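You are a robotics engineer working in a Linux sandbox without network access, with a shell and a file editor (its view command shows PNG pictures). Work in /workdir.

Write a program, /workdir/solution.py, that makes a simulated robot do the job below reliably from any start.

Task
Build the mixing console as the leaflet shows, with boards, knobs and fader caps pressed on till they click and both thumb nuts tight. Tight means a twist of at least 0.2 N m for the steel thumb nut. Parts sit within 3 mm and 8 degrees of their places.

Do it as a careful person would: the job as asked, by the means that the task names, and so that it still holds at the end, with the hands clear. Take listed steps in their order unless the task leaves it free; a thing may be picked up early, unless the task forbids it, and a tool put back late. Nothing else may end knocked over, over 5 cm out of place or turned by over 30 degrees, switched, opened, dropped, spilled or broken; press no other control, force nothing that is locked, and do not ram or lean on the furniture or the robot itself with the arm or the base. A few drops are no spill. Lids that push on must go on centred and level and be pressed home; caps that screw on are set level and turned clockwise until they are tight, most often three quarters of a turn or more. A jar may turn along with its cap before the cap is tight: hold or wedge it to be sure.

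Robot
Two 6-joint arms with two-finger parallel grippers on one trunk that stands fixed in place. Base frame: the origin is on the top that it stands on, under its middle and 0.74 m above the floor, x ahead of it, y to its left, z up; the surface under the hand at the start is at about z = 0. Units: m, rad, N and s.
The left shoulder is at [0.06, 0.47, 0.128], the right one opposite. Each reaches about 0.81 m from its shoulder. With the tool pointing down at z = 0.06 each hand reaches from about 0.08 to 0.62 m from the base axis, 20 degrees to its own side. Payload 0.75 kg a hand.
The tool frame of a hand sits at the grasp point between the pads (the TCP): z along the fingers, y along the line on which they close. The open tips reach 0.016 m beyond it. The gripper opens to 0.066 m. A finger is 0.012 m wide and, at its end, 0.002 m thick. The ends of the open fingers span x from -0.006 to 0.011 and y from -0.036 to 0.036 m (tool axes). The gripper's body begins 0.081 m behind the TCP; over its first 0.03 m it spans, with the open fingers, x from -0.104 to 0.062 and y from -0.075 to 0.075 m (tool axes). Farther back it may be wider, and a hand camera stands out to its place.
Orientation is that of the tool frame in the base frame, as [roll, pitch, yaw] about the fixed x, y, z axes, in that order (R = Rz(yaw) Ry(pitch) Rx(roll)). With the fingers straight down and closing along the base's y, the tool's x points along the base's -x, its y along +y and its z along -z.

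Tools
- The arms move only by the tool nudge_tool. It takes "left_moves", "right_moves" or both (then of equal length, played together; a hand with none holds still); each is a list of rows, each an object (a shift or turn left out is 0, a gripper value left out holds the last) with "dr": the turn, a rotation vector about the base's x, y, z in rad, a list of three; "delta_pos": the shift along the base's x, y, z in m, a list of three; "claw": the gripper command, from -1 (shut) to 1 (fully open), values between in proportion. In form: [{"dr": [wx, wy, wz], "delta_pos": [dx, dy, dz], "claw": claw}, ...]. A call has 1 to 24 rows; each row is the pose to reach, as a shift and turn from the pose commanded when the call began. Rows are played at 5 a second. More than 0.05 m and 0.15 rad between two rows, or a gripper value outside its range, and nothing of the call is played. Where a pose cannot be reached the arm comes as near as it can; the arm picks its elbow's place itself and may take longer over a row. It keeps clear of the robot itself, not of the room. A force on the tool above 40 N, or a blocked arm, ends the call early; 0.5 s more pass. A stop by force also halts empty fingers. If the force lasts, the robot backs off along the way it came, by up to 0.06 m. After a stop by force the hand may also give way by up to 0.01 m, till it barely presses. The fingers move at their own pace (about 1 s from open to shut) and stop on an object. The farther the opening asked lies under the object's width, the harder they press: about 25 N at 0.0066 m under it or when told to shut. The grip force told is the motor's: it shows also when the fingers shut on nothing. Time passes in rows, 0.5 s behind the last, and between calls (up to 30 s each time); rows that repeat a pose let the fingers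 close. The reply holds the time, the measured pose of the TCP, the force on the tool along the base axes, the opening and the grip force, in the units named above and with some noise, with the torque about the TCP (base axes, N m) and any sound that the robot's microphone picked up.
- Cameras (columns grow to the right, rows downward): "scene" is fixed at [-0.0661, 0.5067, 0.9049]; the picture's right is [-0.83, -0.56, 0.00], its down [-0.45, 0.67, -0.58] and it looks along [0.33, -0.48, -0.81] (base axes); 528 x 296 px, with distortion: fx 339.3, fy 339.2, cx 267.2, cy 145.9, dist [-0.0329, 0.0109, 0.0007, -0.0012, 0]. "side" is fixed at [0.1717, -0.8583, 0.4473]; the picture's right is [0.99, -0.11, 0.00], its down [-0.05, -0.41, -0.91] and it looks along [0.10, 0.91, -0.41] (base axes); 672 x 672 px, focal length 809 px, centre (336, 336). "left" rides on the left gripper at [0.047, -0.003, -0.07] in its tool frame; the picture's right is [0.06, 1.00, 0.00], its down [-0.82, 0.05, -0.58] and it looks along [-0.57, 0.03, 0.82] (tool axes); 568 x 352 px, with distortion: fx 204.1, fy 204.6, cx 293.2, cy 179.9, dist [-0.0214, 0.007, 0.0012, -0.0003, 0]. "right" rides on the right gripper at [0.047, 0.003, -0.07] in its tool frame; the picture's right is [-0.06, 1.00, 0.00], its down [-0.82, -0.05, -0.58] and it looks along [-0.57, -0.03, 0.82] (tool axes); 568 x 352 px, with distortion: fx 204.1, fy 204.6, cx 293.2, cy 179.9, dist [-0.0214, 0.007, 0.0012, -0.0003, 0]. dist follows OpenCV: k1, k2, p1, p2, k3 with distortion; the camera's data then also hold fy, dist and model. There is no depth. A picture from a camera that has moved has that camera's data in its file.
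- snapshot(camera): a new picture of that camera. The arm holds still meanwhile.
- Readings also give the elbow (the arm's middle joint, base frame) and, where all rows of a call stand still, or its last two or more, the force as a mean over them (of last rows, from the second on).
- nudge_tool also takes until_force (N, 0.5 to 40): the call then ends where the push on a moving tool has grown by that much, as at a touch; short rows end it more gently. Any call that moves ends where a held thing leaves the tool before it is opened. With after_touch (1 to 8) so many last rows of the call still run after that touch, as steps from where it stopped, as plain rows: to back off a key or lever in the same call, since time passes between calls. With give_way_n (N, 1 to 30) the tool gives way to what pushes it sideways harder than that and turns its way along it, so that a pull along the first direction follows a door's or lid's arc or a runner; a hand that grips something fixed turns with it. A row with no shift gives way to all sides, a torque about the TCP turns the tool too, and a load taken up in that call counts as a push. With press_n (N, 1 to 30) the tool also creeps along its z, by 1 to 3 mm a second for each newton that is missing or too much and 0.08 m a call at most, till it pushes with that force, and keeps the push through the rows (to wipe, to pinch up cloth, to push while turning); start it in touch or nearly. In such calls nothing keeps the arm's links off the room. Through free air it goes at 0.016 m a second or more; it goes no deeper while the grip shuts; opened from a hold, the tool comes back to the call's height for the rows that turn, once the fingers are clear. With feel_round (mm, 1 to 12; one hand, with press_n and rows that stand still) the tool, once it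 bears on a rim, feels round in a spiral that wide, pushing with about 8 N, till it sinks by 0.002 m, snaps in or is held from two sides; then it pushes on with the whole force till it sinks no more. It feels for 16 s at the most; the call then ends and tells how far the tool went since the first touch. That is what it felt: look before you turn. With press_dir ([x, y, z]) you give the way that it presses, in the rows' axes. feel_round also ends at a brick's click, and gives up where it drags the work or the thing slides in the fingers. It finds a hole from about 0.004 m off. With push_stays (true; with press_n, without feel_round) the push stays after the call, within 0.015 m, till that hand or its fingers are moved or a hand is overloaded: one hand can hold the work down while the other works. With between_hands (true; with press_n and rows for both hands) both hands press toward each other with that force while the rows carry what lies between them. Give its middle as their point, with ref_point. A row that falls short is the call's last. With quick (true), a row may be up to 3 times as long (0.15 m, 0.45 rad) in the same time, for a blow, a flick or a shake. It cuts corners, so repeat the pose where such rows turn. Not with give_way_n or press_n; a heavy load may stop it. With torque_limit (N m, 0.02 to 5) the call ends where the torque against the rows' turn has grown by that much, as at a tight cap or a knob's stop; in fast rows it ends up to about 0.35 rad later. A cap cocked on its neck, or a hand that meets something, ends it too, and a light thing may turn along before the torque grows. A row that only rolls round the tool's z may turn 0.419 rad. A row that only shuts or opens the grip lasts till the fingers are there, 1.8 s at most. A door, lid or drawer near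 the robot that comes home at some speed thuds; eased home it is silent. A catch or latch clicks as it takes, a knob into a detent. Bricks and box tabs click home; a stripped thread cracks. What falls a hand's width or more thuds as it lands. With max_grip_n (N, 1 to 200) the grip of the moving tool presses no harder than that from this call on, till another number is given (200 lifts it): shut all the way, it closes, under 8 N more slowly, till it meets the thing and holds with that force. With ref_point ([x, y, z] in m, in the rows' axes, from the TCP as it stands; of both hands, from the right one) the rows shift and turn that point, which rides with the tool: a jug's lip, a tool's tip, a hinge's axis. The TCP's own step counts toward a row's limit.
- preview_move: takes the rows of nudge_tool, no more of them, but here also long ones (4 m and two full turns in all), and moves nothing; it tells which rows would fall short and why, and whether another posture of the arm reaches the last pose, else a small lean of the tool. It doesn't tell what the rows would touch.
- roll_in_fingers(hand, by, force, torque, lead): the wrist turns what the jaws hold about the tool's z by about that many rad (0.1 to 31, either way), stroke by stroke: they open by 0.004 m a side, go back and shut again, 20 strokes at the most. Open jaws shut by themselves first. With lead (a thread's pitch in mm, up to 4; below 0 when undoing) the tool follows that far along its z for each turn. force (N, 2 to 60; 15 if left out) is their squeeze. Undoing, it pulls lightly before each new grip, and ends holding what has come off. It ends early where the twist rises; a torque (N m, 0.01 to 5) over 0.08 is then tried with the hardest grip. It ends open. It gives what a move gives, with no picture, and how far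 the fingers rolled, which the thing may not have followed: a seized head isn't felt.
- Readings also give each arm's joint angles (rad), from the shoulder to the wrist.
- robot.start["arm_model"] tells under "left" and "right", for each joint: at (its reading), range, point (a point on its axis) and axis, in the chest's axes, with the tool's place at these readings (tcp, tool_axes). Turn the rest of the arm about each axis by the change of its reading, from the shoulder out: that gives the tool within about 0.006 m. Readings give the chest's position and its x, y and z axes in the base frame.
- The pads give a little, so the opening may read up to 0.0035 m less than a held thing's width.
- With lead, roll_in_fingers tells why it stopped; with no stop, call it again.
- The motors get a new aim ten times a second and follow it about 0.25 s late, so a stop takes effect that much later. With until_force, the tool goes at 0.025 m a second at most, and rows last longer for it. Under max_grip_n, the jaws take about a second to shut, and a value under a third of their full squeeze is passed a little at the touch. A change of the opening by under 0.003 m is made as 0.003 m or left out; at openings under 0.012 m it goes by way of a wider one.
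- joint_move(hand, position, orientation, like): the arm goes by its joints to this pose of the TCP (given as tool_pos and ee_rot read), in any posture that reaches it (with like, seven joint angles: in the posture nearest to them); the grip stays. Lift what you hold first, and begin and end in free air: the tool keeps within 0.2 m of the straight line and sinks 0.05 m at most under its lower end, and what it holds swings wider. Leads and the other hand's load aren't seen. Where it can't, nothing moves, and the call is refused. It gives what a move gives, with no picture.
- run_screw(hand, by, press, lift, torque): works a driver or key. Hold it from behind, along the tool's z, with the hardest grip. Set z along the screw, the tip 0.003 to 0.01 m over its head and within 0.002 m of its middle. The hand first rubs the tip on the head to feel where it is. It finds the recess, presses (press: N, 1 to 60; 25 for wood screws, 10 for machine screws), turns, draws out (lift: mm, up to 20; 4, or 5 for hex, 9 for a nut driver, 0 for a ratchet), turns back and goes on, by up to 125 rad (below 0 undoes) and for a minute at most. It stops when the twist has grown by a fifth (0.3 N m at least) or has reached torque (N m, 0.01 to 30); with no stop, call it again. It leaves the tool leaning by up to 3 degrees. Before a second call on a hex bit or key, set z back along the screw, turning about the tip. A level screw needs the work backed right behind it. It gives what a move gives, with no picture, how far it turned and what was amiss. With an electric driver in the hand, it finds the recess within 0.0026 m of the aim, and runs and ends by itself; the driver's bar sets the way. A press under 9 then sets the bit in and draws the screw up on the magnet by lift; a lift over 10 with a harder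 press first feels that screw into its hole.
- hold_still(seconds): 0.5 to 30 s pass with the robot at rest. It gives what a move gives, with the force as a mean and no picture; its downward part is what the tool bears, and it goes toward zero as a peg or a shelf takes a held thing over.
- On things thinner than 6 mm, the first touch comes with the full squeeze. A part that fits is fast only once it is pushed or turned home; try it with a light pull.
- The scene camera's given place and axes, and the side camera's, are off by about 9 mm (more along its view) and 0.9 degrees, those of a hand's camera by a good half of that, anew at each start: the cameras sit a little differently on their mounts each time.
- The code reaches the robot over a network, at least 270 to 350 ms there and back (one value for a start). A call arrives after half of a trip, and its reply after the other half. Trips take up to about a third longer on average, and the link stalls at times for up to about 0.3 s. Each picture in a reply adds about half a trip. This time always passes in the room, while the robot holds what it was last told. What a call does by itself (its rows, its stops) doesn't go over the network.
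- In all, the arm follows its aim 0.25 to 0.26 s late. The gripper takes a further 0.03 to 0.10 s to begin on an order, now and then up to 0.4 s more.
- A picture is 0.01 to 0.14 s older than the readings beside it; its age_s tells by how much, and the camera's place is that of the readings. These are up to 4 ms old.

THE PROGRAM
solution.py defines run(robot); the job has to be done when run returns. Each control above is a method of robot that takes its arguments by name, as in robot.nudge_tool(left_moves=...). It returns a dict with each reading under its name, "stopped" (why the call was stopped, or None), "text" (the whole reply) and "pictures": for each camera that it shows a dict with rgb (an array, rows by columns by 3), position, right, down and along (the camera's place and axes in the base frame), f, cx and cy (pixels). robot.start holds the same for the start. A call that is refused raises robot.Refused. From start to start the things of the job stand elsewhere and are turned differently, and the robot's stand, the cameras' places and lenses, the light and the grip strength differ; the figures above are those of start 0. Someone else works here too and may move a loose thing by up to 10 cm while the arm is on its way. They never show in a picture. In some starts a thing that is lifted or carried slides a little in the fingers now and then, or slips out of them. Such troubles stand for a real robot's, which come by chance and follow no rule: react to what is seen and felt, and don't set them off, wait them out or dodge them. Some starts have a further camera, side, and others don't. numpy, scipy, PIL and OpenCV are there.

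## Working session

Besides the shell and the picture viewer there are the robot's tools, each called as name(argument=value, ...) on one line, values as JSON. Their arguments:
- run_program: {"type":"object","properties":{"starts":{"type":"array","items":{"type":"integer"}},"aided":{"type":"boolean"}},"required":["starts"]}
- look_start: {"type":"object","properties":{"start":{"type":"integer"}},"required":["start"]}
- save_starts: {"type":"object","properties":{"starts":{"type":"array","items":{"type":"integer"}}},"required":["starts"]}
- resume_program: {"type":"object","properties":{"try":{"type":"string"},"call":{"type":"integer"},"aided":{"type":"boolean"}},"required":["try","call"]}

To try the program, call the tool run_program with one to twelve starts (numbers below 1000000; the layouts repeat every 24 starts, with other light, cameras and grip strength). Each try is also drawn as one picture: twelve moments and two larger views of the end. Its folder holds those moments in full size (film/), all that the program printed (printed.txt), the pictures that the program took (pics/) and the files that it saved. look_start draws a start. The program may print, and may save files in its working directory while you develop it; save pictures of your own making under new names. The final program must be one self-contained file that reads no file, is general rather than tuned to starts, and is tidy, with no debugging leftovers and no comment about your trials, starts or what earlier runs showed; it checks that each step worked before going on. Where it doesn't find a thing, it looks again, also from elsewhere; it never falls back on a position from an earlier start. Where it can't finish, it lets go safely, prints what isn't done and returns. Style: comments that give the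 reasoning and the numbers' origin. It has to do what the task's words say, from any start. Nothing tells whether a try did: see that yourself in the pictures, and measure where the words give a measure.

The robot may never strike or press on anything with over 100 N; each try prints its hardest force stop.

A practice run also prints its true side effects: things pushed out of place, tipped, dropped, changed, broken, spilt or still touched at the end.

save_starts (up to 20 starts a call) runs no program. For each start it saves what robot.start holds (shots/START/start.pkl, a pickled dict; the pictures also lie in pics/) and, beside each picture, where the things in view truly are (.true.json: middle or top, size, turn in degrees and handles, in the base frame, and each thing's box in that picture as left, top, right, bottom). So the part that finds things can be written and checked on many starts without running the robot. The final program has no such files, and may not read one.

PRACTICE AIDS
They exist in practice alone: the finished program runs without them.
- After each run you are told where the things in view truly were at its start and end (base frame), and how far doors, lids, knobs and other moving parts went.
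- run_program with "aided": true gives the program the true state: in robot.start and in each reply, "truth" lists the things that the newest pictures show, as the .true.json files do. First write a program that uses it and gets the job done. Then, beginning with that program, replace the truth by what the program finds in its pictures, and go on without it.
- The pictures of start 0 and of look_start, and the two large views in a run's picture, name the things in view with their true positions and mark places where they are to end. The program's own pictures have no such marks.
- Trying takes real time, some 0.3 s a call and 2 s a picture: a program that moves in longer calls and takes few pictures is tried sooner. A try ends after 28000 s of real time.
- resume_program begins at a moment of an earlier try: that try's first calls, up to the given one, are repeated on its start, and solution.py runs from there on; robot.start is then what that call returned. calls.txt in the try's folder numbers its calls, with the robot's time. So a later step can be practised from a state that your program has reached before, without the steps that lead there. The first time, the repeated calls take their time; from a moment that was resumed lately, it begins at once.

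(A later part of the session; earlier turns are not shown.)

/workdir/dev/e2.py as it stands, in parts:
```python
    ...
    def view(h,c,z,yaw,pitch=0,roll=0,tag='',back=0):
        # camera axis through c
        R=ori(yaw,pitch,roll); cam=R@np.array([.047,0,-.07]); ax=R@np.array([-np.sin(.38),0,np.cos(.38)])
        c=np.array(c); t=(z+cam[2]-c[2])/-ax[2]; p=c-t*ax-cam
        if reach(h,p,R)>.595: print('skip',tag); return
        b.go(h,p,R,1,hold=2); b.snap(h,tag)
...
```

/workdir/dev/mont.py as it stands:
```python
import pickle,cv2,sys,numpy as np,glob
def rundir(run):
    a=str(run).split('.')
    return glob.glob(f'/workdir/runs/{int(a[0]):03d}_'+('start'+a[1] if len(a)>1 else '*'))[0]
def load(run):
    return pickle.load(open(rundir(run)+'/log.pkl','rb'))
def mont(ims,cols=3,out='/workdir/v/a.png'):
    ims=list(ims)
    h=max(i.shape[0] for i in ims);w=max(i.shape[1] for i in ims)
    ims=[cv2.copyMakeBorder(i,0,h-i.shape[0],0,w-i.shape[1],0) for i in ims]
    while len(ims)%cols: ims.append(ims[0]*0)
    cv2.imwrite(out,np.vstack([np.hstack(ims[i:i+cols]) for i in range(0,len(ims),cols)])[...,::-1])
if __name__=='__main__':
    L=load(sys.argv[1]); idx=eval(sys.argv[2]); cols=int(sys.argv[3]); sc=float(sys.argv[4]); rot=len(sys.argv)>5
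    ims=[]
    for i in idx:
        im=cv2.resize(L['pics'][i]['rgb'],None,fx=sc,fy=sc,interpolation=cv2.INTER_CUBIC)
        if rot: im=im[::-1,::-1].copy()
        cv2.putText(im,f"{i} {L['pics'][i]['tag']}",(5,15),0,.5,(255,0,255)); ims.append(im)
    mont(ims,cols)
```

View /workdir/v/a.png

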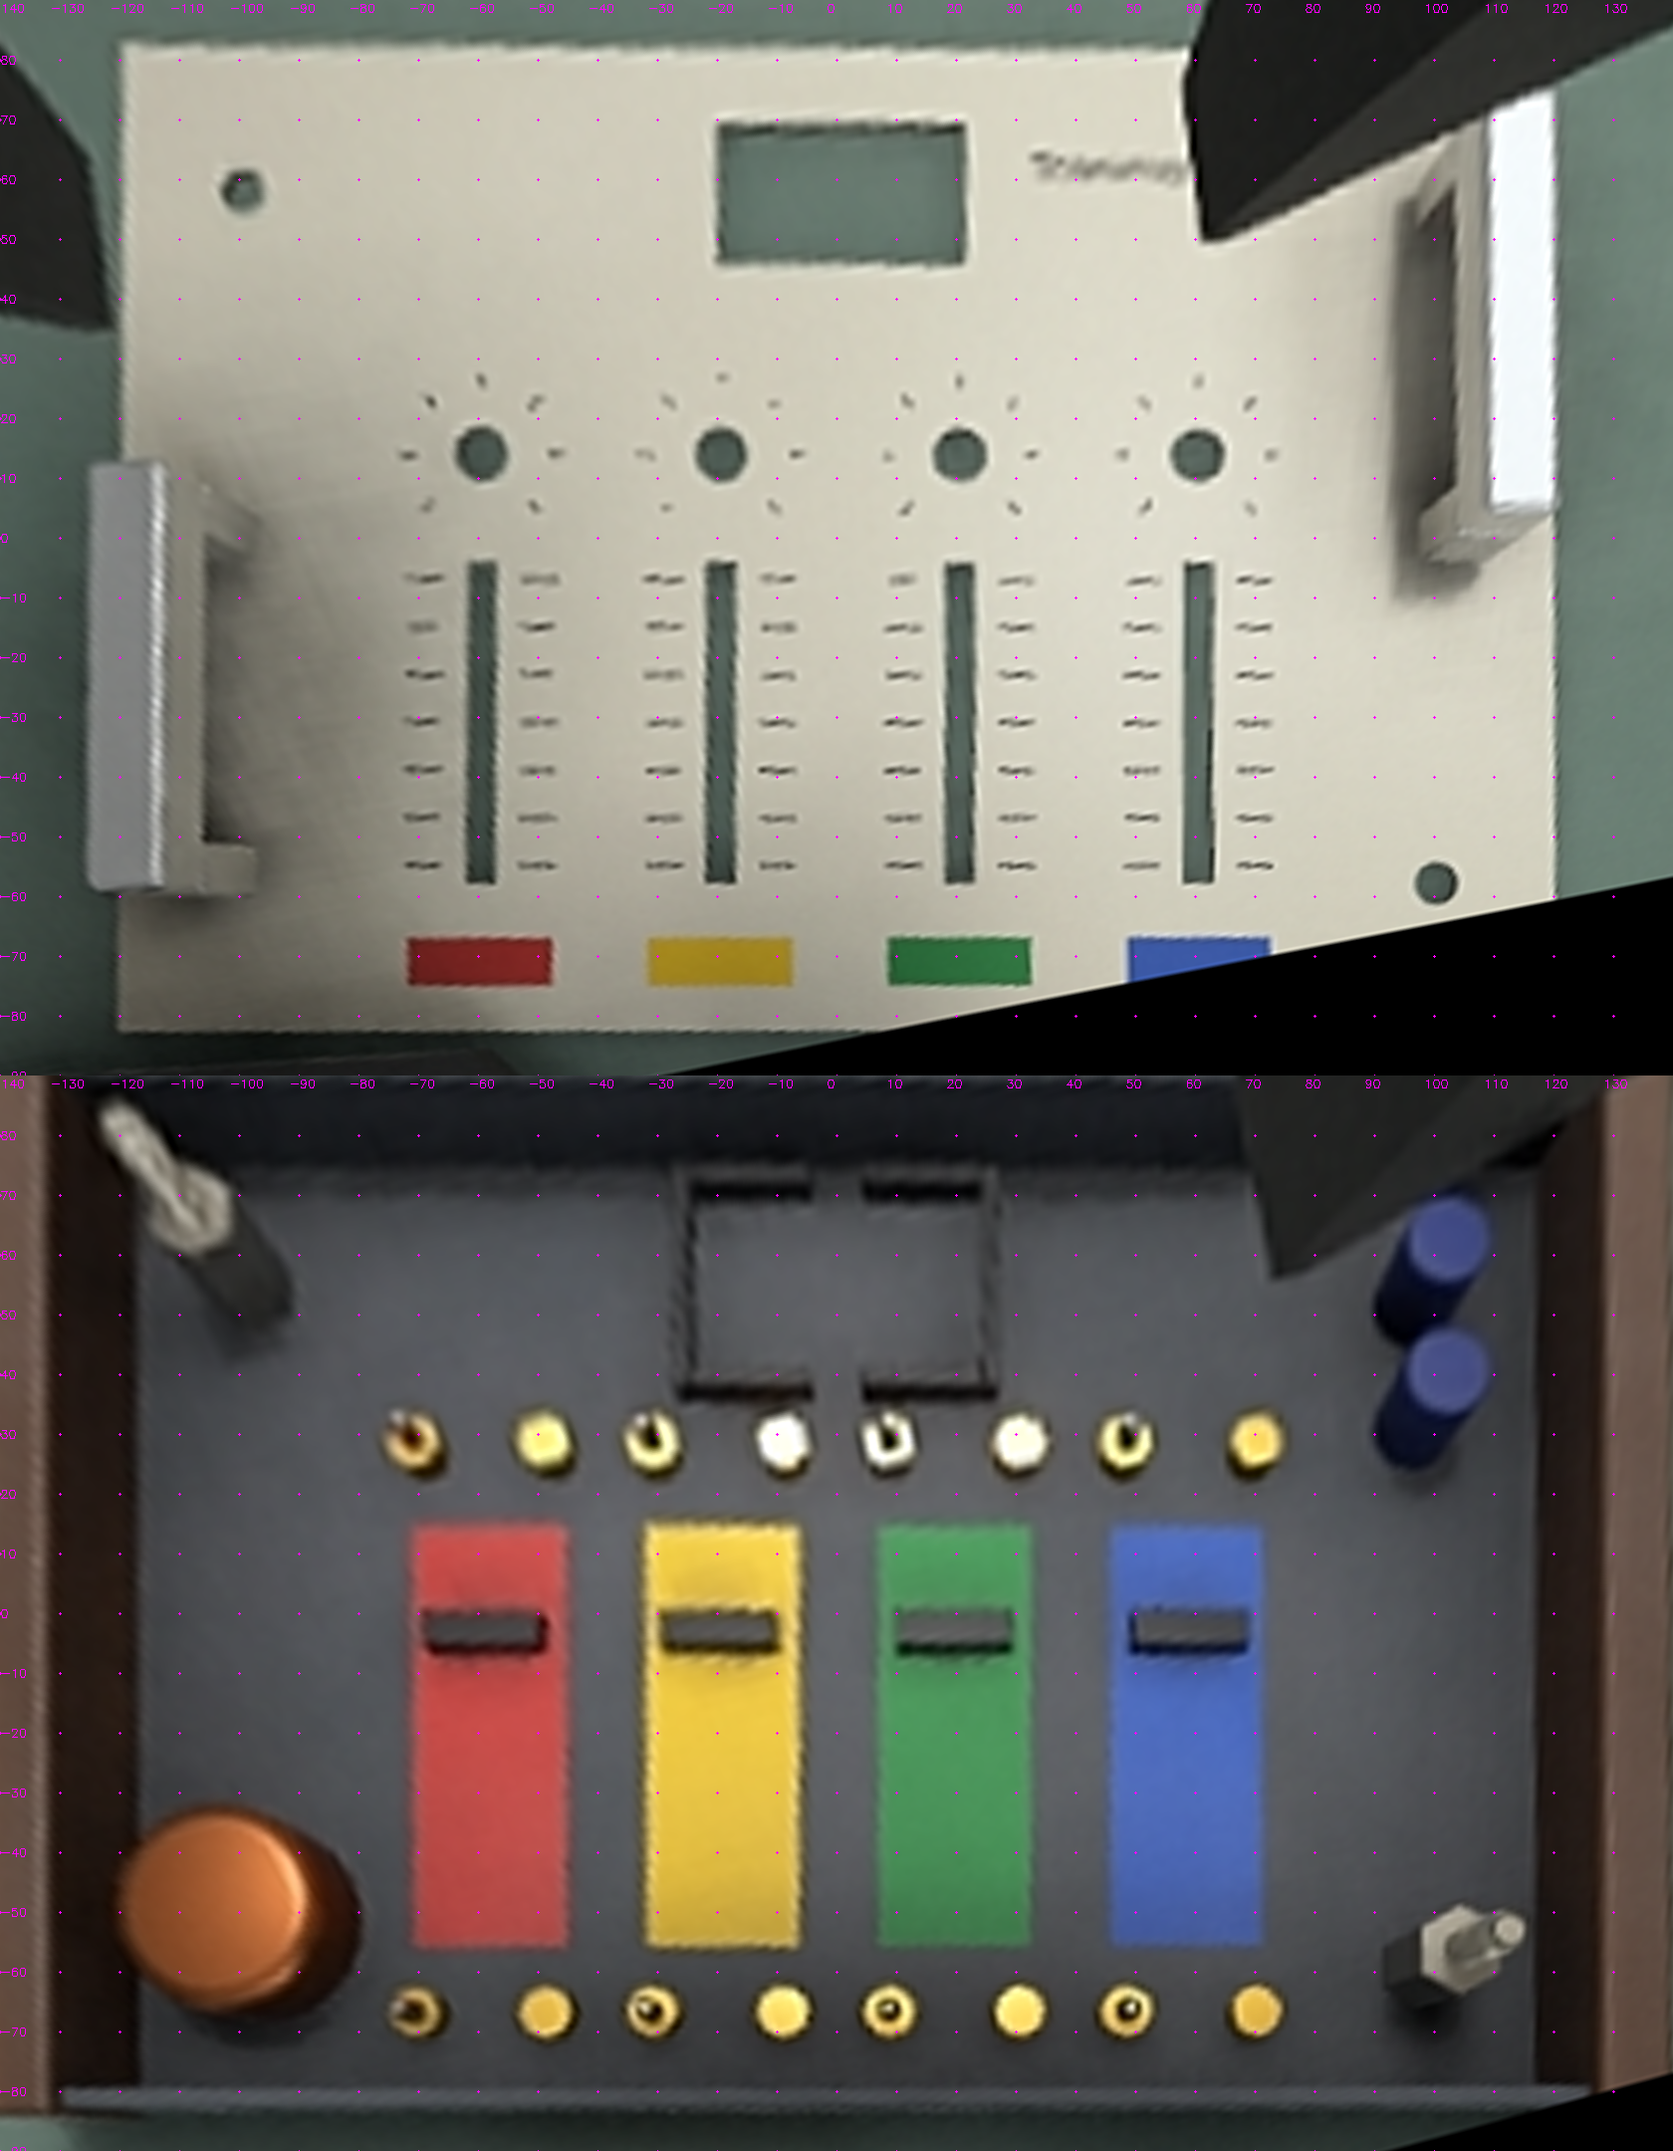

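```bash
mkdir -p /workdir/src; cd /workdir; cat > src/a_geom.py <<'E'
import itertools

import cv2
import numpy as np
from scipy.spatial.transform import Rotation

MM = 1e-3
DEG = np.pi / 180
HANDS = ("left", "right")
UP = np.array([0.0, 0.0, 1.0])


# ---------------------------------------------------------------------------
# Poses. A pose is a 4x4 matrix; a small change of pose is a 6-vector: a
# rotation vector, then a shift.
# ---------------------------------------------------------------------------

def turn(vector):
    return Rotation.from_rotvec(vector).as_matrix()


def turn_of(matrix):
    return Rotation.from_matrix(matrix).as_rotvec()


def pose(place=(0, 0, 0), axes=None, yaw=0.0):
    result = np.eye(4)
    result[:3, :3] = turn(UP * yaw) if axes is None else axes
    result[:3, 3] = place
    return result


def inverse(frame):
    return pose(-frame[:3, :3].T @ frame[:3, 3], frame[:3, :3].T)


def apply(frame, points):
    return np.asarray(points, float) @ frame[:3, :3].T + frame[:3, 3]


def twist(change):
    return pose(change[3:], turn(change[:3]))


def twist_of(frame):
    return np.r_[turn_of(frame[:3, :3]), frame[:3, 3]]


def adjoint(frame):
    """Takes a small change given in the frame's own axes to its parent's."""
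    result = np.zeros((6, 6))
    result[:3, :3] = result[3:, 3:] = frame[:3, :3]
    result[3:, :3] = np.cross(frame[:3, 3], frame[:3, :3].T).T
    return result


def raised(frame, height):
    return pose(frame[:3, 3] + UP * height, frame[:3, :3])


def yaw_of(frame):
    return np.arctan2(frame[1, 0] - frame[0, 1], frame[0, 0] + frame[1, 1])


def tilt_of(frame):
    return np.arccos(np.clip(frame[2, 2], -1, 1))


def wrap(angle, period=2 * np.pi):
    return (angle + period / 2) % period - period / 2


def norm(vectors):
    return np.linalg.norm(vectors, axis=-1)


def spread(degrees, millimetres):
    """Covariance of a pose from its deviations (one number, or one for each axis)."""
    return np.diag(np.r_[np.ones(3) * degrees * DEG, np.ones(3) * millimetres * MM] ** 2)

E
cat > src/b_shape.py <<'E'

# ---------------------------------------------------------------------------
# Shapes: upright boxes and cylinders with a colour for top and sides.
# ---------------------------------------------------------------------------

def box(x, y, width, depth, foot, top, colour, side=None, traced=True, is_round=False):
    """A solid in mm. One that isn't traced only hides what lies behind it."""
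    if side is None:
        side = 0.5 * np.array(colour)  # the light comes from above
    return ((x, y, (foot + top) / 2), (width / 2, depth / 2, (top - foot) / 2),
            is_round, colour, side, traced)


def cylinder(x, y, diameter, foot, top, colour, side=None, traced=True):
    return box(x, y, diameter, diameter, foot, top, colour, side, traced, True)


def patch(x, y, width, depth, level, colour, traced=True):
    """A print or a hole: a solid too thin to have sides."""
    return box(x, y, width, depth, level, level + 0.02, colour, colour, traced)


def disc(x, y, diameter, level, colour, traced=True):
    return cylinder(x, y, diameter, level, level + 0.02, colour, colour, traced)


class Shape:
    def __init__(self, solids):
        middle, half, self.round, self.top, self.side, self.traced = (
            np.array(column) for column in zip(*solids))
        self.middle, self.half = middle * MM, half * MM
        self.low = (self.middle - self.half).min(axis=0)
        self.high = (self.middle + self.half).max(axis=0)
        self.centre = (self.low + self.high) / 2
        self.radius = norm(self.high - self.centre)
        self.corners = np.array(list(itertools.product(*zip(self.low, self.high))))
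        self.fixed_edges = self._join(
            edge for index in np.flatnonzero(self.traced) for edge in self._rims(index))

    @staticmethod
    def _join(edges):
        return [np.concatenate(column) for column in zip(*edges)]

    @staticmethod
    def _line(index, middle, along, half):
        """Points 1 mm apart, their directions, their solid, their number on the edge."""
        count = max(1, int(2 * half / MM) - 1)
        steps = np.arange(count) - (count - 1) / 2
        return (middle + np.outer(steps * MM, along), np.tile(along, (count, 1)),
                np.full(count, index), np.arange(count))

    def _rims(self, index):
        middle, half, axes = self.middle[index], self.half[index], np.eye(3)
        levels = (1, -1) if half[2] > 0.1 * MM else (1,)
        for level in levels:
            centre = middle + UP * level * half[2]
            if self.round[index]:
                count = int(2 * np.pi * half[0] / MM)
                angle = np.arange(count) * 2 * np.pi / count
                out = np.c_[np.cos(angle), np.sin(angle), np.zeros(count)]
                yield centre + out * half[0], np.cross(UP, out), np.full(count, index), np.arange(count)
                continue
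            for axis, sign in itertools.product((0, 1), (1, -1)):
                yield self._line(index, centre + sign * half * axes[1 - axis], axes[axis], half[axis])
        if not self.round[index] and half[2] > 2 * MM:
            for signs in itertools.product((1, -1), (1, -1), (0,)):
                yield self._line(index, middle + half * signs, UP, half[2])

    def edges(self, eye):
        """All edges, with the cylinders' outlines as they lie when seen from the eye."""
        edges = [self.fixed_edges]
        for index in np.flatnonzero(self.traced & self.round & (self.half[:, 2] > 2 * MM)):
            away, radius = (eye - self.middle[index])[:2], self.half[index, 0]
            if norm(away) > radius:
                for sign in (1, -1):
                    angle = np.arctan2(away[1], away[0]) + sign * np.arccos(radius / norm(away))
                    middle = self.middle[index] + radius * np.array([np.cos(angle), np.sin(angle), 0])
                    edges.append(self._line(index, middle, UP, self.half[index, 2]))
        return self._join(edges)

    def cast(self, eye, rays):
        """For each ray the multiple of it at which it meets the shape, and the colour there."""
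        depth, colour = np.full(len(rays), np.inf), np.zeros((len(rays), 3))
        rays = np.where(np.abs(rays) < 1e-9, 1e-9, rays)
        offset = self.middle - eye
        # Only a ray that meets a solid's bounding sphere gets the exact test.
        along = (rays / norm(rays)[:, None]) @ offset.T
        ray, solid = np.nonzero(along ** 2 > norm(offset) ** 2 - norm(self.half) ** 2)
        if not len(ray):
            return depth, colour
        way, offset, half = rays[ray], offset[solid], self.half[solid]
        enter, leave = offset / way - half / np.abs(way), offset / way + half / np.abs(way)
        wall_in, wall_out = enter[:, :2].max(axis=1), leave[:, :2].min(axis=1)
        flat = (way[:, :2] ** 2).sum(axis=1)
        nearest = (way[:, :2] * offset[:, :2]).sum(axis=1) / flat
        chord = nearest ** 2 - ((offset[:, :2] ** 2).sum(axis=1) - half[:, 0] ** 2) / flat
        chord = np.sign(chord) * np.sqrt(np.abs(chord))
        wall_in = np.where(self.round[solid], nearest - chord, wall_in)
        wall_out = np.where(self.round[solid], nearest + chord, wall_out)
        first = np.maximum(wall_in, enter[:, 2])
        hits = np.flatnonzero((first <= np.minimum(wall_out, leave[:, 2])) & (first > 0))
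        hits = hits[np.argsort(-first[hits])]  # the nearest hit is written last
        on_top = (enter[hits, 2] >= wall_in[hits]) & (way[hits, 2] < 0)
        depth[ray[hits]] = first[hits]
        colour[ray[hits]] = np.where(on_top[:, None], self.top[solid[hits]], self.side[solid[hits]])
        return depth, colour

E
cat > src/d_view.py <<'E'

# ---------------------------------------------------------------------------
# Fitting a shape's edges to a picture.
# ---------------------------------------------------------------------------

# Brightness and two colour differences. Colour counts more, since shadows
# change little but the brightness.
OPPONENT = np.array([[0.33, 0.34, 0.33], [0.8, -0.8, 0.0], [0.45, 0.45, -0.9]], np.float32)


class View:
    """One picture with its lens. Points are given in the camera's frame."""

    def __init__(self, picture):
        self.rgb = np.asarray(picture["rgb"], np.uint8)
        self.size = np.array(self.rgb.shape[1::-1])
        self.focal = np.array([picture["f"], picture.get("fy", picture["f"])])
        self.centre = np.array([picture["cx"], picture["cy"]])
        self.dist = np.array(picture.get("dist", np.zeros(5)), float)
        self.smooth = cv2.GaussianBlur(self.rgb.astype(np.float32), (0, 0), 0.7)
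        self.open = np.ones(self.rgb.shape[:2], np.uint8)  # 0 where the fingers are

    def project(self, points):
        depth = np.maximum(points[..., 2], 1e-3)
        x, y = np.clip(points[..., 0] / depth, -3, 3), np.clip(points[..., 1] / depth, -3, 3)
        k1, k2, p1, p2, k3 = self.dist
        r2 = x * x + y * y
        gain = 1 + r2 * (k1 + r2 * (k2 + r2 * k3))
        bent = np.stack([x * gain + 2 * p1 * x * y + p2 * (r2 + 2 * x * x),
                         y * gain + 2 * p2 * x * y + p1 * (r2 + 2 * y * y)], axis=-1)
        return bent * self.focal + self.centre

    def rays(self, pixels):
        flat = (np.asarray(pixels, float).reshape(-1, 1, 2) - self.centre) / self.focal
        flat = cv2.undistortPoints(flat, np.eye(3), self.dist).reshape(-1, 2)
        return np.c_[flat, np.ones(len(flat))]

    def shows(self, pixels):
        inside = ((pixels > 2) & (pixels < self.size - 3)).all(axis=-1)
        index = np.clip(np.rint(pixels), 0, self.size - 1).astype(int)
        return inside & (self.open[index[..., 1], index[..., 0]] > 0)

    def colours(self, pixels):
        """Colours at a two-dimensional array of pixel positions."""
        return cv2.remap(self.smooth, pixels.astype(np.float32), None, cv2.INTER_LINEAR,
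                         borderMode=cv2.BORDER_REPLICATE)


def cast_all(bodies, rays, background):
    """Casts rays from the camera at (shape, pose in the camera's frame) pairs."""
    depth, colour = np.full(len(rays), np.inf), np.tile(np.asarray(background, float), (len(rays), 1))
    for shape, frame in bodies:
        near, tint = shape.cast(inverse(frame)[:3, 3], rays @ frame[:3, :3])
        closer = near < depth
        depth[closer], colour[closer] = near[closer], tint[closer]
    return depth, colour


class Trace:
    """Edge points of a body that a view should show, and the colours on their two sides."""

    def __init__(self, points, along, before, after):
        self.points, self.along, self.before, self.after = points, along, before, after

    def __len__(self):
        return len(self.points)

    def locate(self, view, frame):
        """The points' pixels, and unit vectors across the edges."""
        pixels = view.project(apply(frame, self.points))
        step = view.project(apply(frame, self.points + 0.1 * MM * self.along)) - pixels
        return pixels, np.c_[-step[:, 1], step[:, 0]] / np.maximum(norm(step), 1e-9)[:, None]

    def slopes(self, view, frame, pixels, across):
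        """How far each edge moves across itself (pixels) with a change of the body's pose."""
        moved = view.project(apply(frame, self.points[None] + 1e-5 * np.eye(3)[:, None]))
        shift = ((moved - pixels) * across).sum(axis=2).T / 1e-5
        return np.c_[np.cross(self.points, shift), shift]


def trace(view, shape, frame, others, background, gap=3.0):
    """Picks the visible edges with some contrast, a point about every gap pixels."""
    points, along, solid, number = shape.edges(inverse(frame)[:3, 3])
    seen = apply(frame, points)
    pixels = view.project(seen)
    step = view.project(apply(frame, points + MM * along)) - pixels
    stride = np.maximum(1, np.rint(gap / np.maximum(norm(step), 0.01))).astype(int)
    keep = np.flatnonzero((number % stride == stride // 2) & (seen[:, 2] > 0.02) & view.shows(pixels))
    bodies = [(shape, frame)] + list(others)
    if len(keep):
        depth, _ = cast_all(bodies, seen[keep], background)
        keep = keep[(1 - depth) * norm(seen[keep]) < 0.4 * MM]
    if not len(keep):
        return Trace(*np.zeros((4, 0, 3)))
    across = np.c_[-step[keep, 1], step[keep, 0]] / np.maximum(norm(step[keep]), 1e-9)[:, None]
    # A face narrower than the blur has no edge of its own, so each side has to
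    # keep its colour for two pixels.
    beside = pixels[keep] + np.array([-2.0, -0.6, 0.6, 2.0])[:, None, None] * across
    colour = cast_all(bodies, view.rays(beside), background)[1].reshape(4, -1, 3)
    change = norm(np.diff(colour, axis=0) @ OPPONENT.T)
    clear = (change[1] > 25) & (np.maximum(change[0], change[2]) < 0.6 * change[1])
    result = Trace(points[keep][clear], along[keep][clear], colour[1][clear], colour[2][clear])
    result.solid = solid[keep][clear]  #DEV
    return result


def edge_candidates(view, edges, pixels, across, reach):
    """Searches across each edge for steps of the expected colours.

    Returns up to three offsets (pixels) for each point, and their worth from 0 to 1.
    """
    offsets = np.arange(-reach - 2, reach + 2.25, 0.5)
    line = pixels[:, None] + offsets[None, :, None] * across[:, None]
    profile = view.colours(line) @ OPPONENT.T
    expected = (edges.after - edges.before) @ OPPONENT.T
    size = norm(expected)
    slope = profile[:, 4:] - profile[:, :-4]
    match = (slope * (expected / size[:, None])[:, None]).sum(axis=2)
    low, mid, high = match[:, :-2], match[:, 1:-1], match[:, 2:]
    # In a shadow both sides are darker, and so the step is smaller.
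    light = (profile[:, 3:-3, 0] + 10) / ((edges.after + edges.before).mean(axis=1)[:, None] / 2 + 10)
    strength = np.clip(mid / (0.4 * size[:, None] * np.clip(light, 0.5, 1.2)), 0, 1)
    likeness = np.clip(mid / (norm(slope[:, 1:-1]) + 1e-6), 0, 1)
    worth = (strength * likeness) ** 2 * ((mid > low) & (mid >= high) & (mid > 4))
    worth = worth * view.shows(line[:, 3:-3])
    best = np.argsort(-worth, axis=1)[:, :3]
    low, mid, high, worth = (np.take_along_axis(a, best, axis=1) for a in (low, mid, high, worth))
    fraction = np.clip(0.5 * (high - low) / np.maximum(2 * mid - low - high, 1e-6), -0.5, 0.5)
    return offsets[3:-3][best] + 0.5 * fraction, worth


EDGE_NOISE = 1.0  # pixels; more than one point's scatter, as neighbours err together


class Fit:
    """A body's pose in the camera's frame, and how well the picture bears it out."""

    def __init__(self, frame, information=None, pull=None, share=0.0, count=0):
        self.frame = frame
        self.information, self.pull = information, pull  # the edges' normal equations there
        self.share, self.count = share, count  # share of the count of edge points that match


def fit_edges(view, make_trace, start, prior, covariance, reaches=(6, 3)):
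    """Moves a body from start till its edges lie on the picture's.

    Each point may belong to any step near it or to none; the tolerance shrinks
    as the pose settles. The prior holds what the picture can't tell.
    """
    frame, stiffness = start, np.linalg.inv(covariance)
    for reach in reaches:
        edges = make_trace(frame)
        if len(edges) < 6:
            return Fit(frame)
        pixels, across = edges.locate(view, frame)
        slopes = edges.slopes(view, frame, pixels, across)
        offsets, worth = edge_candidates(view, edges, pixels, across, reach)
        back = stiffness @ twist_of(inverse(frame) @ prior)
        change = np.zeros(6)
        for tolerance in np.geomspace(0.6 * reach, max(0.45, 0.12 * reach), 7):
            miss = offsets - (slopes @ change)[:, None]
            belief = worth * np.exp(-0.5 * (miss / tolerance) ** 2)
            belief /= belief.sum(axis=1, keepdims=True) + 0.15
            noise = max(EDGE_NOISE, tolerance) ** 2
            information = (slopes.T * belief.sum(axis=1)) @ slopes / noise
            pull = slopes.T @ (belief * offsets).sum(axis=1) / noise
            change = np.linalg.solve(information + stiffness, pull + back)
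        frame = frame @ twist(change)
    matched = ((np.abs(miss) < 1.0) & (worth > 0.12)).any(axis=1)
    result = Fit(frame, information, pull - information @ change, matched.mean(), len(edges))
    result.dev = dict(edges=edges, w=belief.sum(1), miss=(belief * (offsets - (slopes @ change)[:, None])).sum(1) / (belief.sum(1) + 1e-9), slopes=slopes, matched=matched)  #DEV
    return result

E
python3 - <<'E'
import sys; sys.path.insert(0,'dev')
from mont import *
L=load('6.20')
ims=[]
for i in (42,2,3,4,5,6):
    p=L['pics'][i]; print(p['read']['right_opening'])
    im=(255*(p['rgb']/255.)**.55).astype('u1')
    im=cv2.resize(im,None,fx=1.75,fy=1.75,interpolation=cv2.INTER_CUBIC); ims.append(im)
mont(ims,2)
E
```

```text
0.0656
0.0499
0.033
0.02
0.0099
0.0
```

View /workdir/v/a.png

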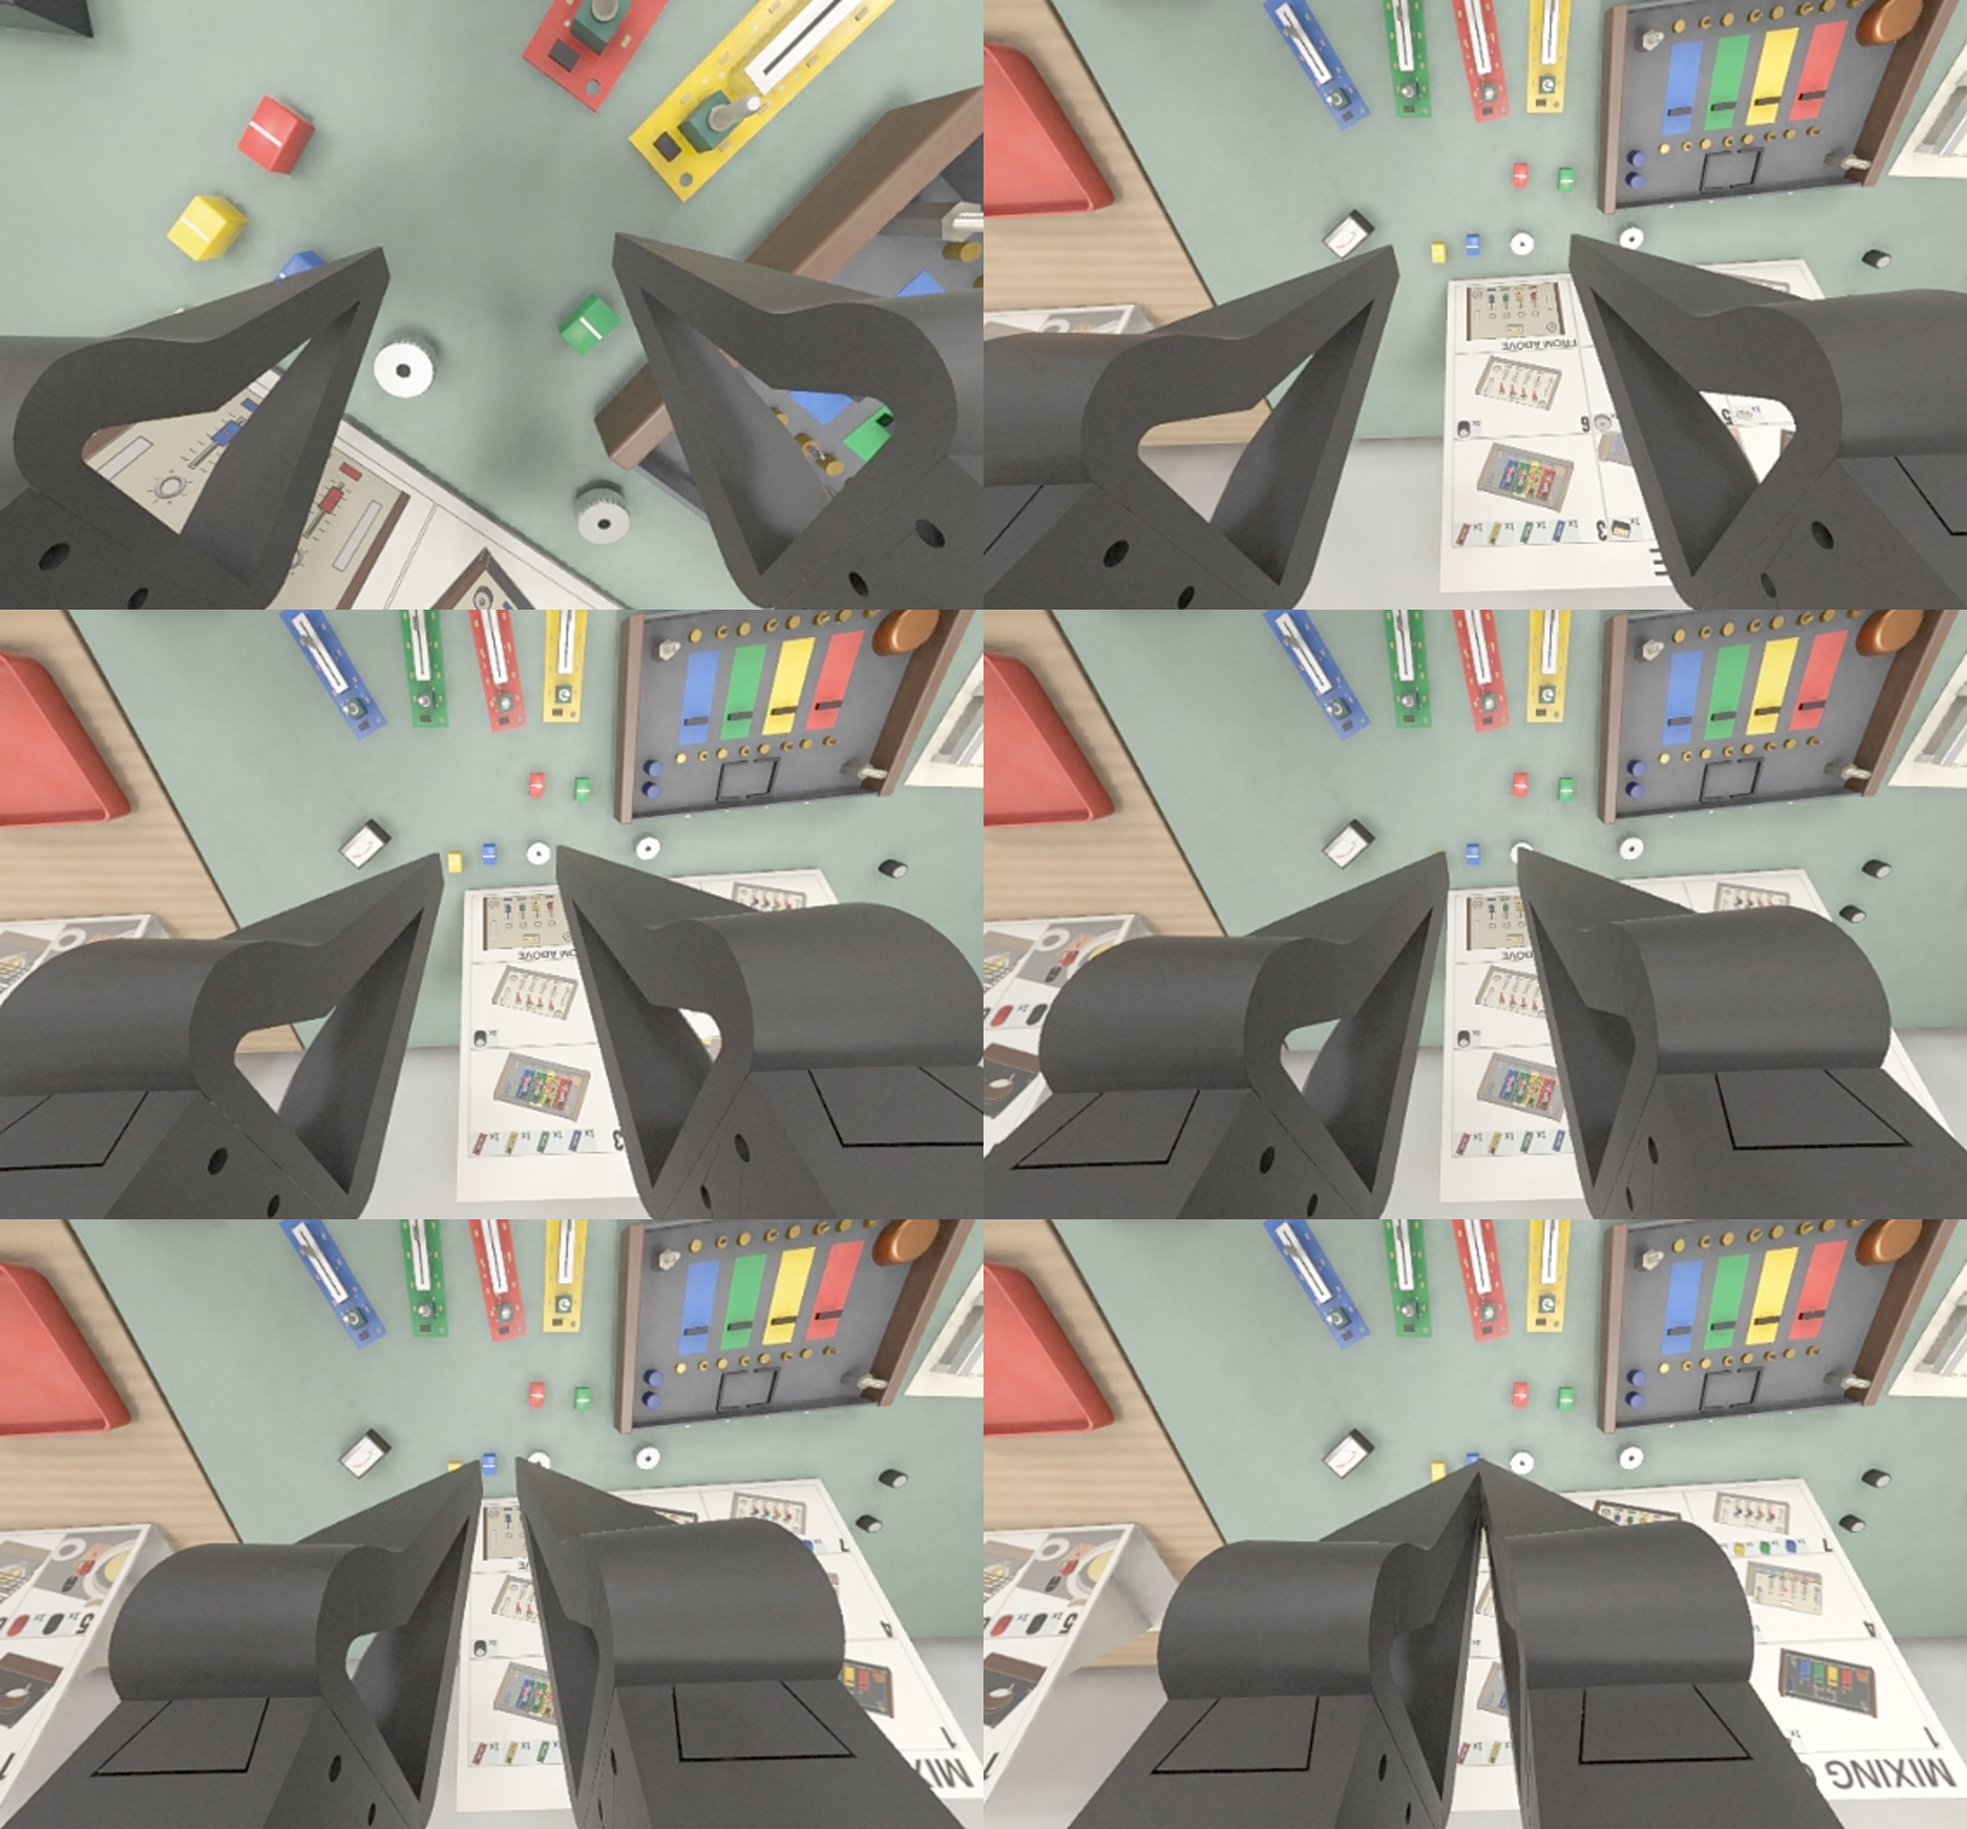

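```bash
cd /workdir; cat > dev/lib.py <<'E'
import sys,glob,os,pickle
sys.path.insert(0,'/workdir/dev')
from mont import *
for f in sorted(glob.glob('/workdir/src/[a-y]_*.py')): exec(compile(open(f).read(),f,'exec'))
np.set_printoptions(precision=3,suppress=True,linewidth=200)
from scipy.optimize import least_squares
def campose(p):
    R=np.array([p['right'],p['down'],p['along']]).T; u,_,v=np.linalg.svd(R); return pose(p['position'],u@v)
def toolpose(r,h): return pose(r[h+'_tool_pos'],Rotation.from_euler('xyz',r[h+'_ee_rot']).as_matrix())
E
cat > dev/fing0.py <<'E'
from lib import *
L=load('6.20'); p=L['pics'][3]; v=View(p)
for s in (2,3,7,20):
  LL=load(f'6.{s}')
  for h in HANDS:
    M=np.array([twist_of(inverse(toolpose(q['read'],h))@campose(q)) for q in LL['pics'] if q['cam']==h])
    print(s,h,M.mean(0)*1e3,M.std(0)*1e3)
M=inverse(toolpose(p['read'],'right'))@campose(p)
def U(x,y): return (np.array([x%994,y%616])+.5)/1.75-.5
def op(x,y): return [[65.6,49.9],[33,20],[9.9,0]][y//616][x//994]
def side(x): return -1 if x%994<503 else 1
pts={0:[(385,249),(622,236),(444,862),(563,855),(485,1475),(521,1473)],1:[(394,281),(619,268),(449,893),(562,887),(1414,279),(1586,269)],
 5:[(1410,1560),(1330,948),(275,951),(130,343)],6:[(1243,1557),(1160,948),(1712,1537),(1800,916),(200,1562),(755,1535)],7:[(1170,1660),(1050,1060),(110,1665),(853,1650),(1772,1650),(1911,1030)],8:[(1192,1716),(1068,1103),(130,1719),(1768,1700),(1902,1078),(838,1697)],9:[(1200,1580),(1095,975),(1748,1562),(1866,945)]}
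lines={(1,2):[(290,577),(735,578),(378,1205),(645,1207),(437,1815),(584,1825)],(3,4):[(120,343),(900,303),(213,950),(757,913),(297,1560),(700,1541),(1330,1556),(1660,1542),(380,249),(628,235)],(8,10):[(1075,1847),(994,1190),(1875,1847),(962,1847)]}
def proj(x,P,q):
    T=inverse(twist(x[:6]*[1,1,1,MM,MM,MM])@M)
    return v.project(apply(T,(P+[0,op(*q)/2,0])*[1,side(q[0]),1]*MM))
def f(x):
    P=x[6:].reshape(-1,3); r=[x[:3]*20,(P[0]+P[1])/2-[0,0,16],[P[2,2]+55,P[4,2]+35,P[3,2]-P[0,2],P[3,0]-P[0,0],P[10,2]-P[8,2]+5]]
    for k,l in pts.items(): r+=[(proj(x,P[k],q)-U(*q))*(1 if k<2 else .2) for q in l]
    for (a,b),l in lines.items():
        for q in l:
            A,B=proj(x,P[a],q),proj(x,P[b],q); d=(B-A)/norm(B-A); e=U(*q)-A; r.append([d[0]*e[1]-d[1]*e[0]])
    return np.concatenate(r)
x0=np.r_[np.zeros(6),[6,0,16],[-6,0,16],[-25,5,-55],[6,2,16],[25,20,-35],[30,5,-45],[30,25,-45],[30,25,-55],[20,25,-60],[30,25,-50],[10,25,-65]]
r=least_squares(f,x0); print(r.x[:6]);print(r.x[6:].reshape(-1,3)); print(r.fun)
E
python3 dev/fing0.py
```

```text
2 left [-488.296 -462.629 1461.356   47.464   -3.041  -69.601] [1.031 1.132 0.749 0.291 0.17  0.16 ]
2 right [-467.511 -497.684 1576.474   47.93     2.261  -70.318] [1.365 1.05  0.805 0.392 0.697 0.264]
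3 left [-489.754 -461.94  1459.452   47.287   -3.195  -69.48 ] [0.834 0.777 0.689 0.4   0.187 0.168]
3 right [-468.891 -497.824 1574.523   47.563    1.664  -70.4  ] [0.793 0.745 0.663 0.851 0.537 0.299]
7 left [-490.369 -462.112 1460.254   47.067   -2.594  -69.52 ] [0.894 0.926 0.898 0.321 0.239 0.181]
7 right [-468.83  -498.63  1574.838   46.434    3.299  -70.294] [0.803 0.786 0.852 0.346 0.855 0.335]
20 left [-489.22  -461.362 1460.354   47.63    -2.706  -69.491] [0.892 0.932 0.861 0.244 0.361 0.218]
20 right [-468.975 -497.191 1575.609   47.968    3.601  -70.48 ] [1.196 1.091 0.654 0.803 0.62  0.305]
[ 0.005  0.002  0.003 -4.204  2.343 -4.72 ]
[[  4.663  -0.032  16.531]
 [ -4.663  -0.215  15.467]
 [-33.902   8.436 -55.015]
 [  4.778   1.357  16.548]
 [ 12.783  29.965 -34.984]
 [ 21.84    5.642 -44.889]
 [ 22.16   25.622 -43.611]
 [ 20.057  25.858 -56.588]
 [ 14.214  26.968 -57.637]
 [ 23.266  26.403 -49.464]
 [ 13.542  27.732 -62.599]]
[ 0.098  0.034  0.052 -0.    -0.123 -0.001 -0.015  0.016  0.017  0.115  0.038  0.478  0.132  0.494 -0.265 -0.265 -0.147 -0.091 -0.089  0.002  0.169 -0.199  0.134 -0.106 -0.405  0.321  0.026  0.082
  0.112  0.072  0.037  0.197 -0.114 -0.089  0.282  0.57  -0.007 -0.661  0.048 -0.259  0.032  0.347 -0.075 -0.102  0.284 -0.192 -0.018 -0.528 -0.09   0.278 -0.041  0.729 -0.04   0.608 -0.12  -1.21
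  1.13  -0.029 -0.201  0.129  0.793 -0.853 -0.651  0.546 -0.357 -0.744 -0.48  -1.597  0.337  0.974  0.38   0.425  0.172  0.48   0.031 -1.388  0.24  -0.224  0.13  -0.878  0.798  0.111  0.075  0.015
 -0.133 -0.75  -0.607  2.101  1.317 -1.358  1.377  0.938 -1.225 -1.373 -0.617  1.448 -1.301 -0.699 -0.155 -1.786 -0.116  0.232  0.097  0.654 -0.899  0.586 -0.492]
```

```bash
cd /workdir; cat > dev/kin0.py <<'E'
from lib import *
def fk(m,q):
    T=np.eye(4)
    for a,b,p,ax in zip(q,m['at'],m['point'],m['axis']):
        R=turn(np.array(ax)*(a-b)); T=T@pose(np.array(p)-R@p,R)
    return pose([0,0,.128])@T@pose(m['tcp'],np.array(m['tool_axes']).T)
for s in (2,3,20):
  LL=load(f'6.{s}'); st=pickle.load(open(f'shots/{s}/start.pkl','rb'))
  for h in HANDS:
    m=st['arm_model'][h]; P=[q for q in LL['pics'] if q['cam']==h]
    F=[fk(m,q['read'][h+'_joint angles']) for q in P]; T=[toolpose(q['read'],h) for q in P]; C=[campose(q) for q in P]
    def st2(A,B,n):
        d=np.array([(b[:3,3]-a[:3,3]) for a,b in zip(A,B)]); X=np.concatenate([np.c_[np.eye(3),a[:3,:3]] for a in A]); c=np.linalg.lstsq(X,d.ravel(),rcond=None)[0]
        w=np.array([turn_of(a[:3,:3].T@b[:3,:3]) for a,b in zip(A,B)])
        print(s,h,n,c*1e3,(d.ravel()-X@c).reshape(-1,3).std(0)*1e3,w.std(0)*1e3)
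    st2(F,T,'fk-tool');st2(F,C,'fk-cam');st2(T,C,'tool-cam')
    Z=fk(m,np.zeros(7)); print(Z[:3].ravel())
    p=np.array(m['point']); print(norm(p[3]-p[1]),norm(p[5]-p[3]),norm(m['tcp']-p[5]), np.array(m['tool_axes'])@(m['tcp']-p[5]), np.arccos((p[3]-p[1])[2]/norm(p[3]-p[1]))-m['at'][1], np.arccos((p[5]-p[3])[2]/norm(p[5]-p[3]))-m['at'][1]-m['at'][3])
P=[q for q in LL['pics'] if q['tag']=='finger']
for q in P: h=q['cam'];print(q['read'][h+'_joint angles'],q['read'][h+'_tool_pos'],q['read'][h+'_ee_rot'],q['position'].tolist(),q['along'].tolist(),q['age_s'],q['read']['time_s'])
E
python3 dev/kin0.py
```

```text
2 left fk-tool [-0.019  0.023  0.035 -0.034 -0.033 -0.031] [0.24  0.239 0.295] [0.972 0.844 1.054]
2 left fk-cam [ -0.363  -0.134  -0.381  47.259  -2.838 -70.039] [0.228 0.226 0.282] [1.163 1.394 0.955]
2 left tool-cam [ -0.355  -0.156  -0.369  47.291  -2.796 -69.959] [0.128 0.167 0.162] [1.031 1.132 0.749]
[ 1.     0.001 -0.001  0.119 -0.001  1.     0.     0.47   0.001 -0.     1.     0.928]
0.30584834477237244 0.3000232490991323 0.19981571509768692 [ 0.  -0.   0.2] 0.19575644194155173 -0.00013129664016908738
2 right fk-tool [-0.002 -0.089  0.344 -0.051  0.173  0.286] [0.316 0.204 0.288] [1.057 0.973 0.951]
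2 right fk-cam [ -0.395  -1.203   0.386  47.181   2.935 -69.953] [0.265 0.187 0.308] [1.291 1.424 1.037]
2 right tool-cam [ -0.371  -1.121   0.074  47.242   2.803 -70.21 ] [0.188 0.154 0.17 ] [1.365 1.05  0.805]
[ 1.    -0.001 -0.001  0.119  0.001  1.    -0.    -0.47   0.001  0.     1.     0.928]
0.305857352371984 0.3000271487715736 0.19981744168115056 [ 0.  -0.   0.2] 0.19595440243924547 -0.00025813921732775746
3 left fk-tool [-0.002 -0.047 -0.525 -0.069  0.096 -0.596] [0.243 0.266 0.256] [1.046 0.844 0.93 ]
3 left fk-cam [ -0.271  -0.488  -1.372  47.222  -2.715 -70.893] [0.26  0.192 0.249] [0.772 0.952 0.834]
3 left tool-cam [ -0.255  -0.444  -0.888  47.274  -2.819 -70.352] [0.167 0.158 0.147] [0.834 0.777 0.689]
[ 1.     0.001 -0.001  0.119 -0.001  1.    -0.     0.47   0.001 -0.     1.     0.928]
0.3058685011569514 0.29998743307012044 0.19981594030507177 [ 0.  -0.   0.2] 0.19567565698991807 1.9901752392081917e-05
3 right fk-tool [-0.041 -0.118  0.048 -0.138  0.036 -0.023] [0.271 0.261 0.281] [0.961 0.972 0.933]
3 right fk-cam [  0.478  -1.591   0.273  47.141   2.858 -70.185] [0.251 0.219 0.281] [1.191 0.753 0.785]
3 right tool-cam [  0.51   -1.473   0.226  47.278   2.805 -70.161] [0.157 0.126 0.142] [0.793 0.745 0.663]
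[ 1.    -0.001 -0.001  0.119  0.001  1.     0.    -0.47   0.001 -0.     1.     0.928]
0.30584322781451284 0.3000036499777961 0.199806856739202 [0.  0.  0.2] 0.3036032825868432 -0.00027046294776988944
20 left fk-tool [ 0.08  -0.044  0.405  0.071  0.077  0.307] [0.241 0.188 0.259] [0.798 0.929 0.946]
20 left fk-cam [ -0.213   0.407  -0.588  47.301  -2.777 -70.13 ] [0.223 0.203 0.298] [0.855 1.081 0.955]
20 left tool-cam [ -0.285   0.443  -0.945  47.227  -2.85  -70.406] [0.182 0.165 0.166] [0.892 0.932 0.861]
[ 1.     0.001 -0.001  0.12  -0.001  1.     0.     0.47   0.001 -0.     1.     0.928]
0.3058699560270672 0.30004596314564874 0.19972468550482184 [ 0.  -0.   0.2] 0.19595020711436928 5.922533867375179e-05
20 right fk-tool [ 0.033 -0.079 -0.126 -0.038  0.044 -0.062] [0.269 0.281 0.338] [1.015 1.211 1.   ]
20 right fk-cam [ -1.479   0.203   0.232  47.17    2.835 -70.147] [0.241 0.245 0.317] [1.201 1.031 0.974]
20 right tool-cam [ -1.491   0.254   0.365  47.207   2.798 -70.083] [0.188 0.134 0.174] [1.196 1.091 0.654]
[ 1.    -0.001 -0.001  0.119  0.001  1.     0.    -0.47   0.001 -0.     1.     0.928]
0.3058518759138155 0.3000520954767688 0.19980563055129355 [0.  0.  0.2] 0.1958618133884565 -0.00014790357132921095
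[0.86, 0.056, 0.0, 1.234, 0.002, 1.861, 0.859] [0.2964, -0.1944, 0.3076] [-3.136, -0.005, -3.14] [0.2483, -0.1911, 0.3784] [0.5685, -0.0376, -0.8219] 0.044 5.9
[0.86, 0.056, 0.0, 1.234, 0.002, 1.861, 0.859] [0.2964, -0.1944, 0.3076] [-3.136, -0.005, -3.14] [0.2483, -0.1911, 0.3784] [0.5685, -0.0375, -0.8219] 0.046 8.3
[0.86, 0.056, 0.0, 1.234, 0.002, 1.861, 0.859] [0.2963, -0.1944, 0.3075] [-3.136, -0.005, -3.14] [0.2482, -0.1911, 0.3784] [0.5684, -0.0376, -0.822] 0.034 10.7
[0.86, 0.056, 0.0, 1.234, 0.002, 1.861, 0.859] [0.2963, -0.1944, 0.3075] [-3.136, -0.005, -3.14] [0.2482, -0.1911, 0.3784] [0.5684, -0.0375, -0.8219] 0.053 13.3
[0.862, 0.056, 0.0, 1.232, 0.002, 1.861, 0.859] [0.2963, -0.1943, 0.3077] [-3.136, -0.005, -3.14] [0.2482, -0.1911, 0.3785] [0.5686, -0.0374, -0.8218] 0.038 16.0
[0.862, 0.056, 0.0, 1.232, 0.002, 1.861, 0.859] [0.2963, -0.1943, 0.3076] [-3.136, -0.005, -3.14] [0.2482, -0.1911, 0.3784] [0.5684, -0.0375, -0.8219] 0.021 19.1
[1.206, 0.342, 0.0, 1.213, -0.007, 1.592, 1.204] [0.2237, 0.0448, 0.1959] [3.134, 0.006, -3.141] [0.1759, 0.0419, 0.265] [0.5772, 0.0385, -0.8157] 0.045 174.2
[1.206, 0.342, 0.0, 1.211, -0.003, 1.593, 1.204] [0.2233, 0.0446, 0.1959] [3.135, 0.002, 3.14] [0.1758, 0.0417, 0.2651] [0.5747, 0.039, -0.8175] 0.033 176.7
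[1.206, 0.344, 0.0, 1.211, -0.003, 1.593, 1.204] [0.2234, 0.0443, 0.1959] [3.135, 0.002, 3.14] [0.1759, 0.0415, 0.265] [0.5747, 0.0389, -0.8175] 0.028 179.1
[1.206, 0.344, 0.0, 1.211, -0.003, 1.593, 1.204] [0.2233, 0.0442, 0.1956] [3.135, 0.002, 3.14] [0.1758, 0.0414, 0.2648] [0.5746, 0.0388, -0.8175] 0.049 181.6
[1.206, 0.344, 0.0, 1.211, -0.003, 1.592, 1.204] [0.2233, 0.0441, 0.1955] [3.135, 0.002, 3.14] [0.1758, 0.0412, 0.2647] [0.5747, 0.0386, -0.8175] 0.048 184.1
[1.206, 0.344, 0.0, 1.211, -0.003, 1.592, 1.204] [0.2234, 0.0439, 0.1952] [3.135, 0.002, 3.14] [0.1759, 0.0412, 0.2647] [0.5747, 0.0387, -0.8175] 0.05 187.1
```

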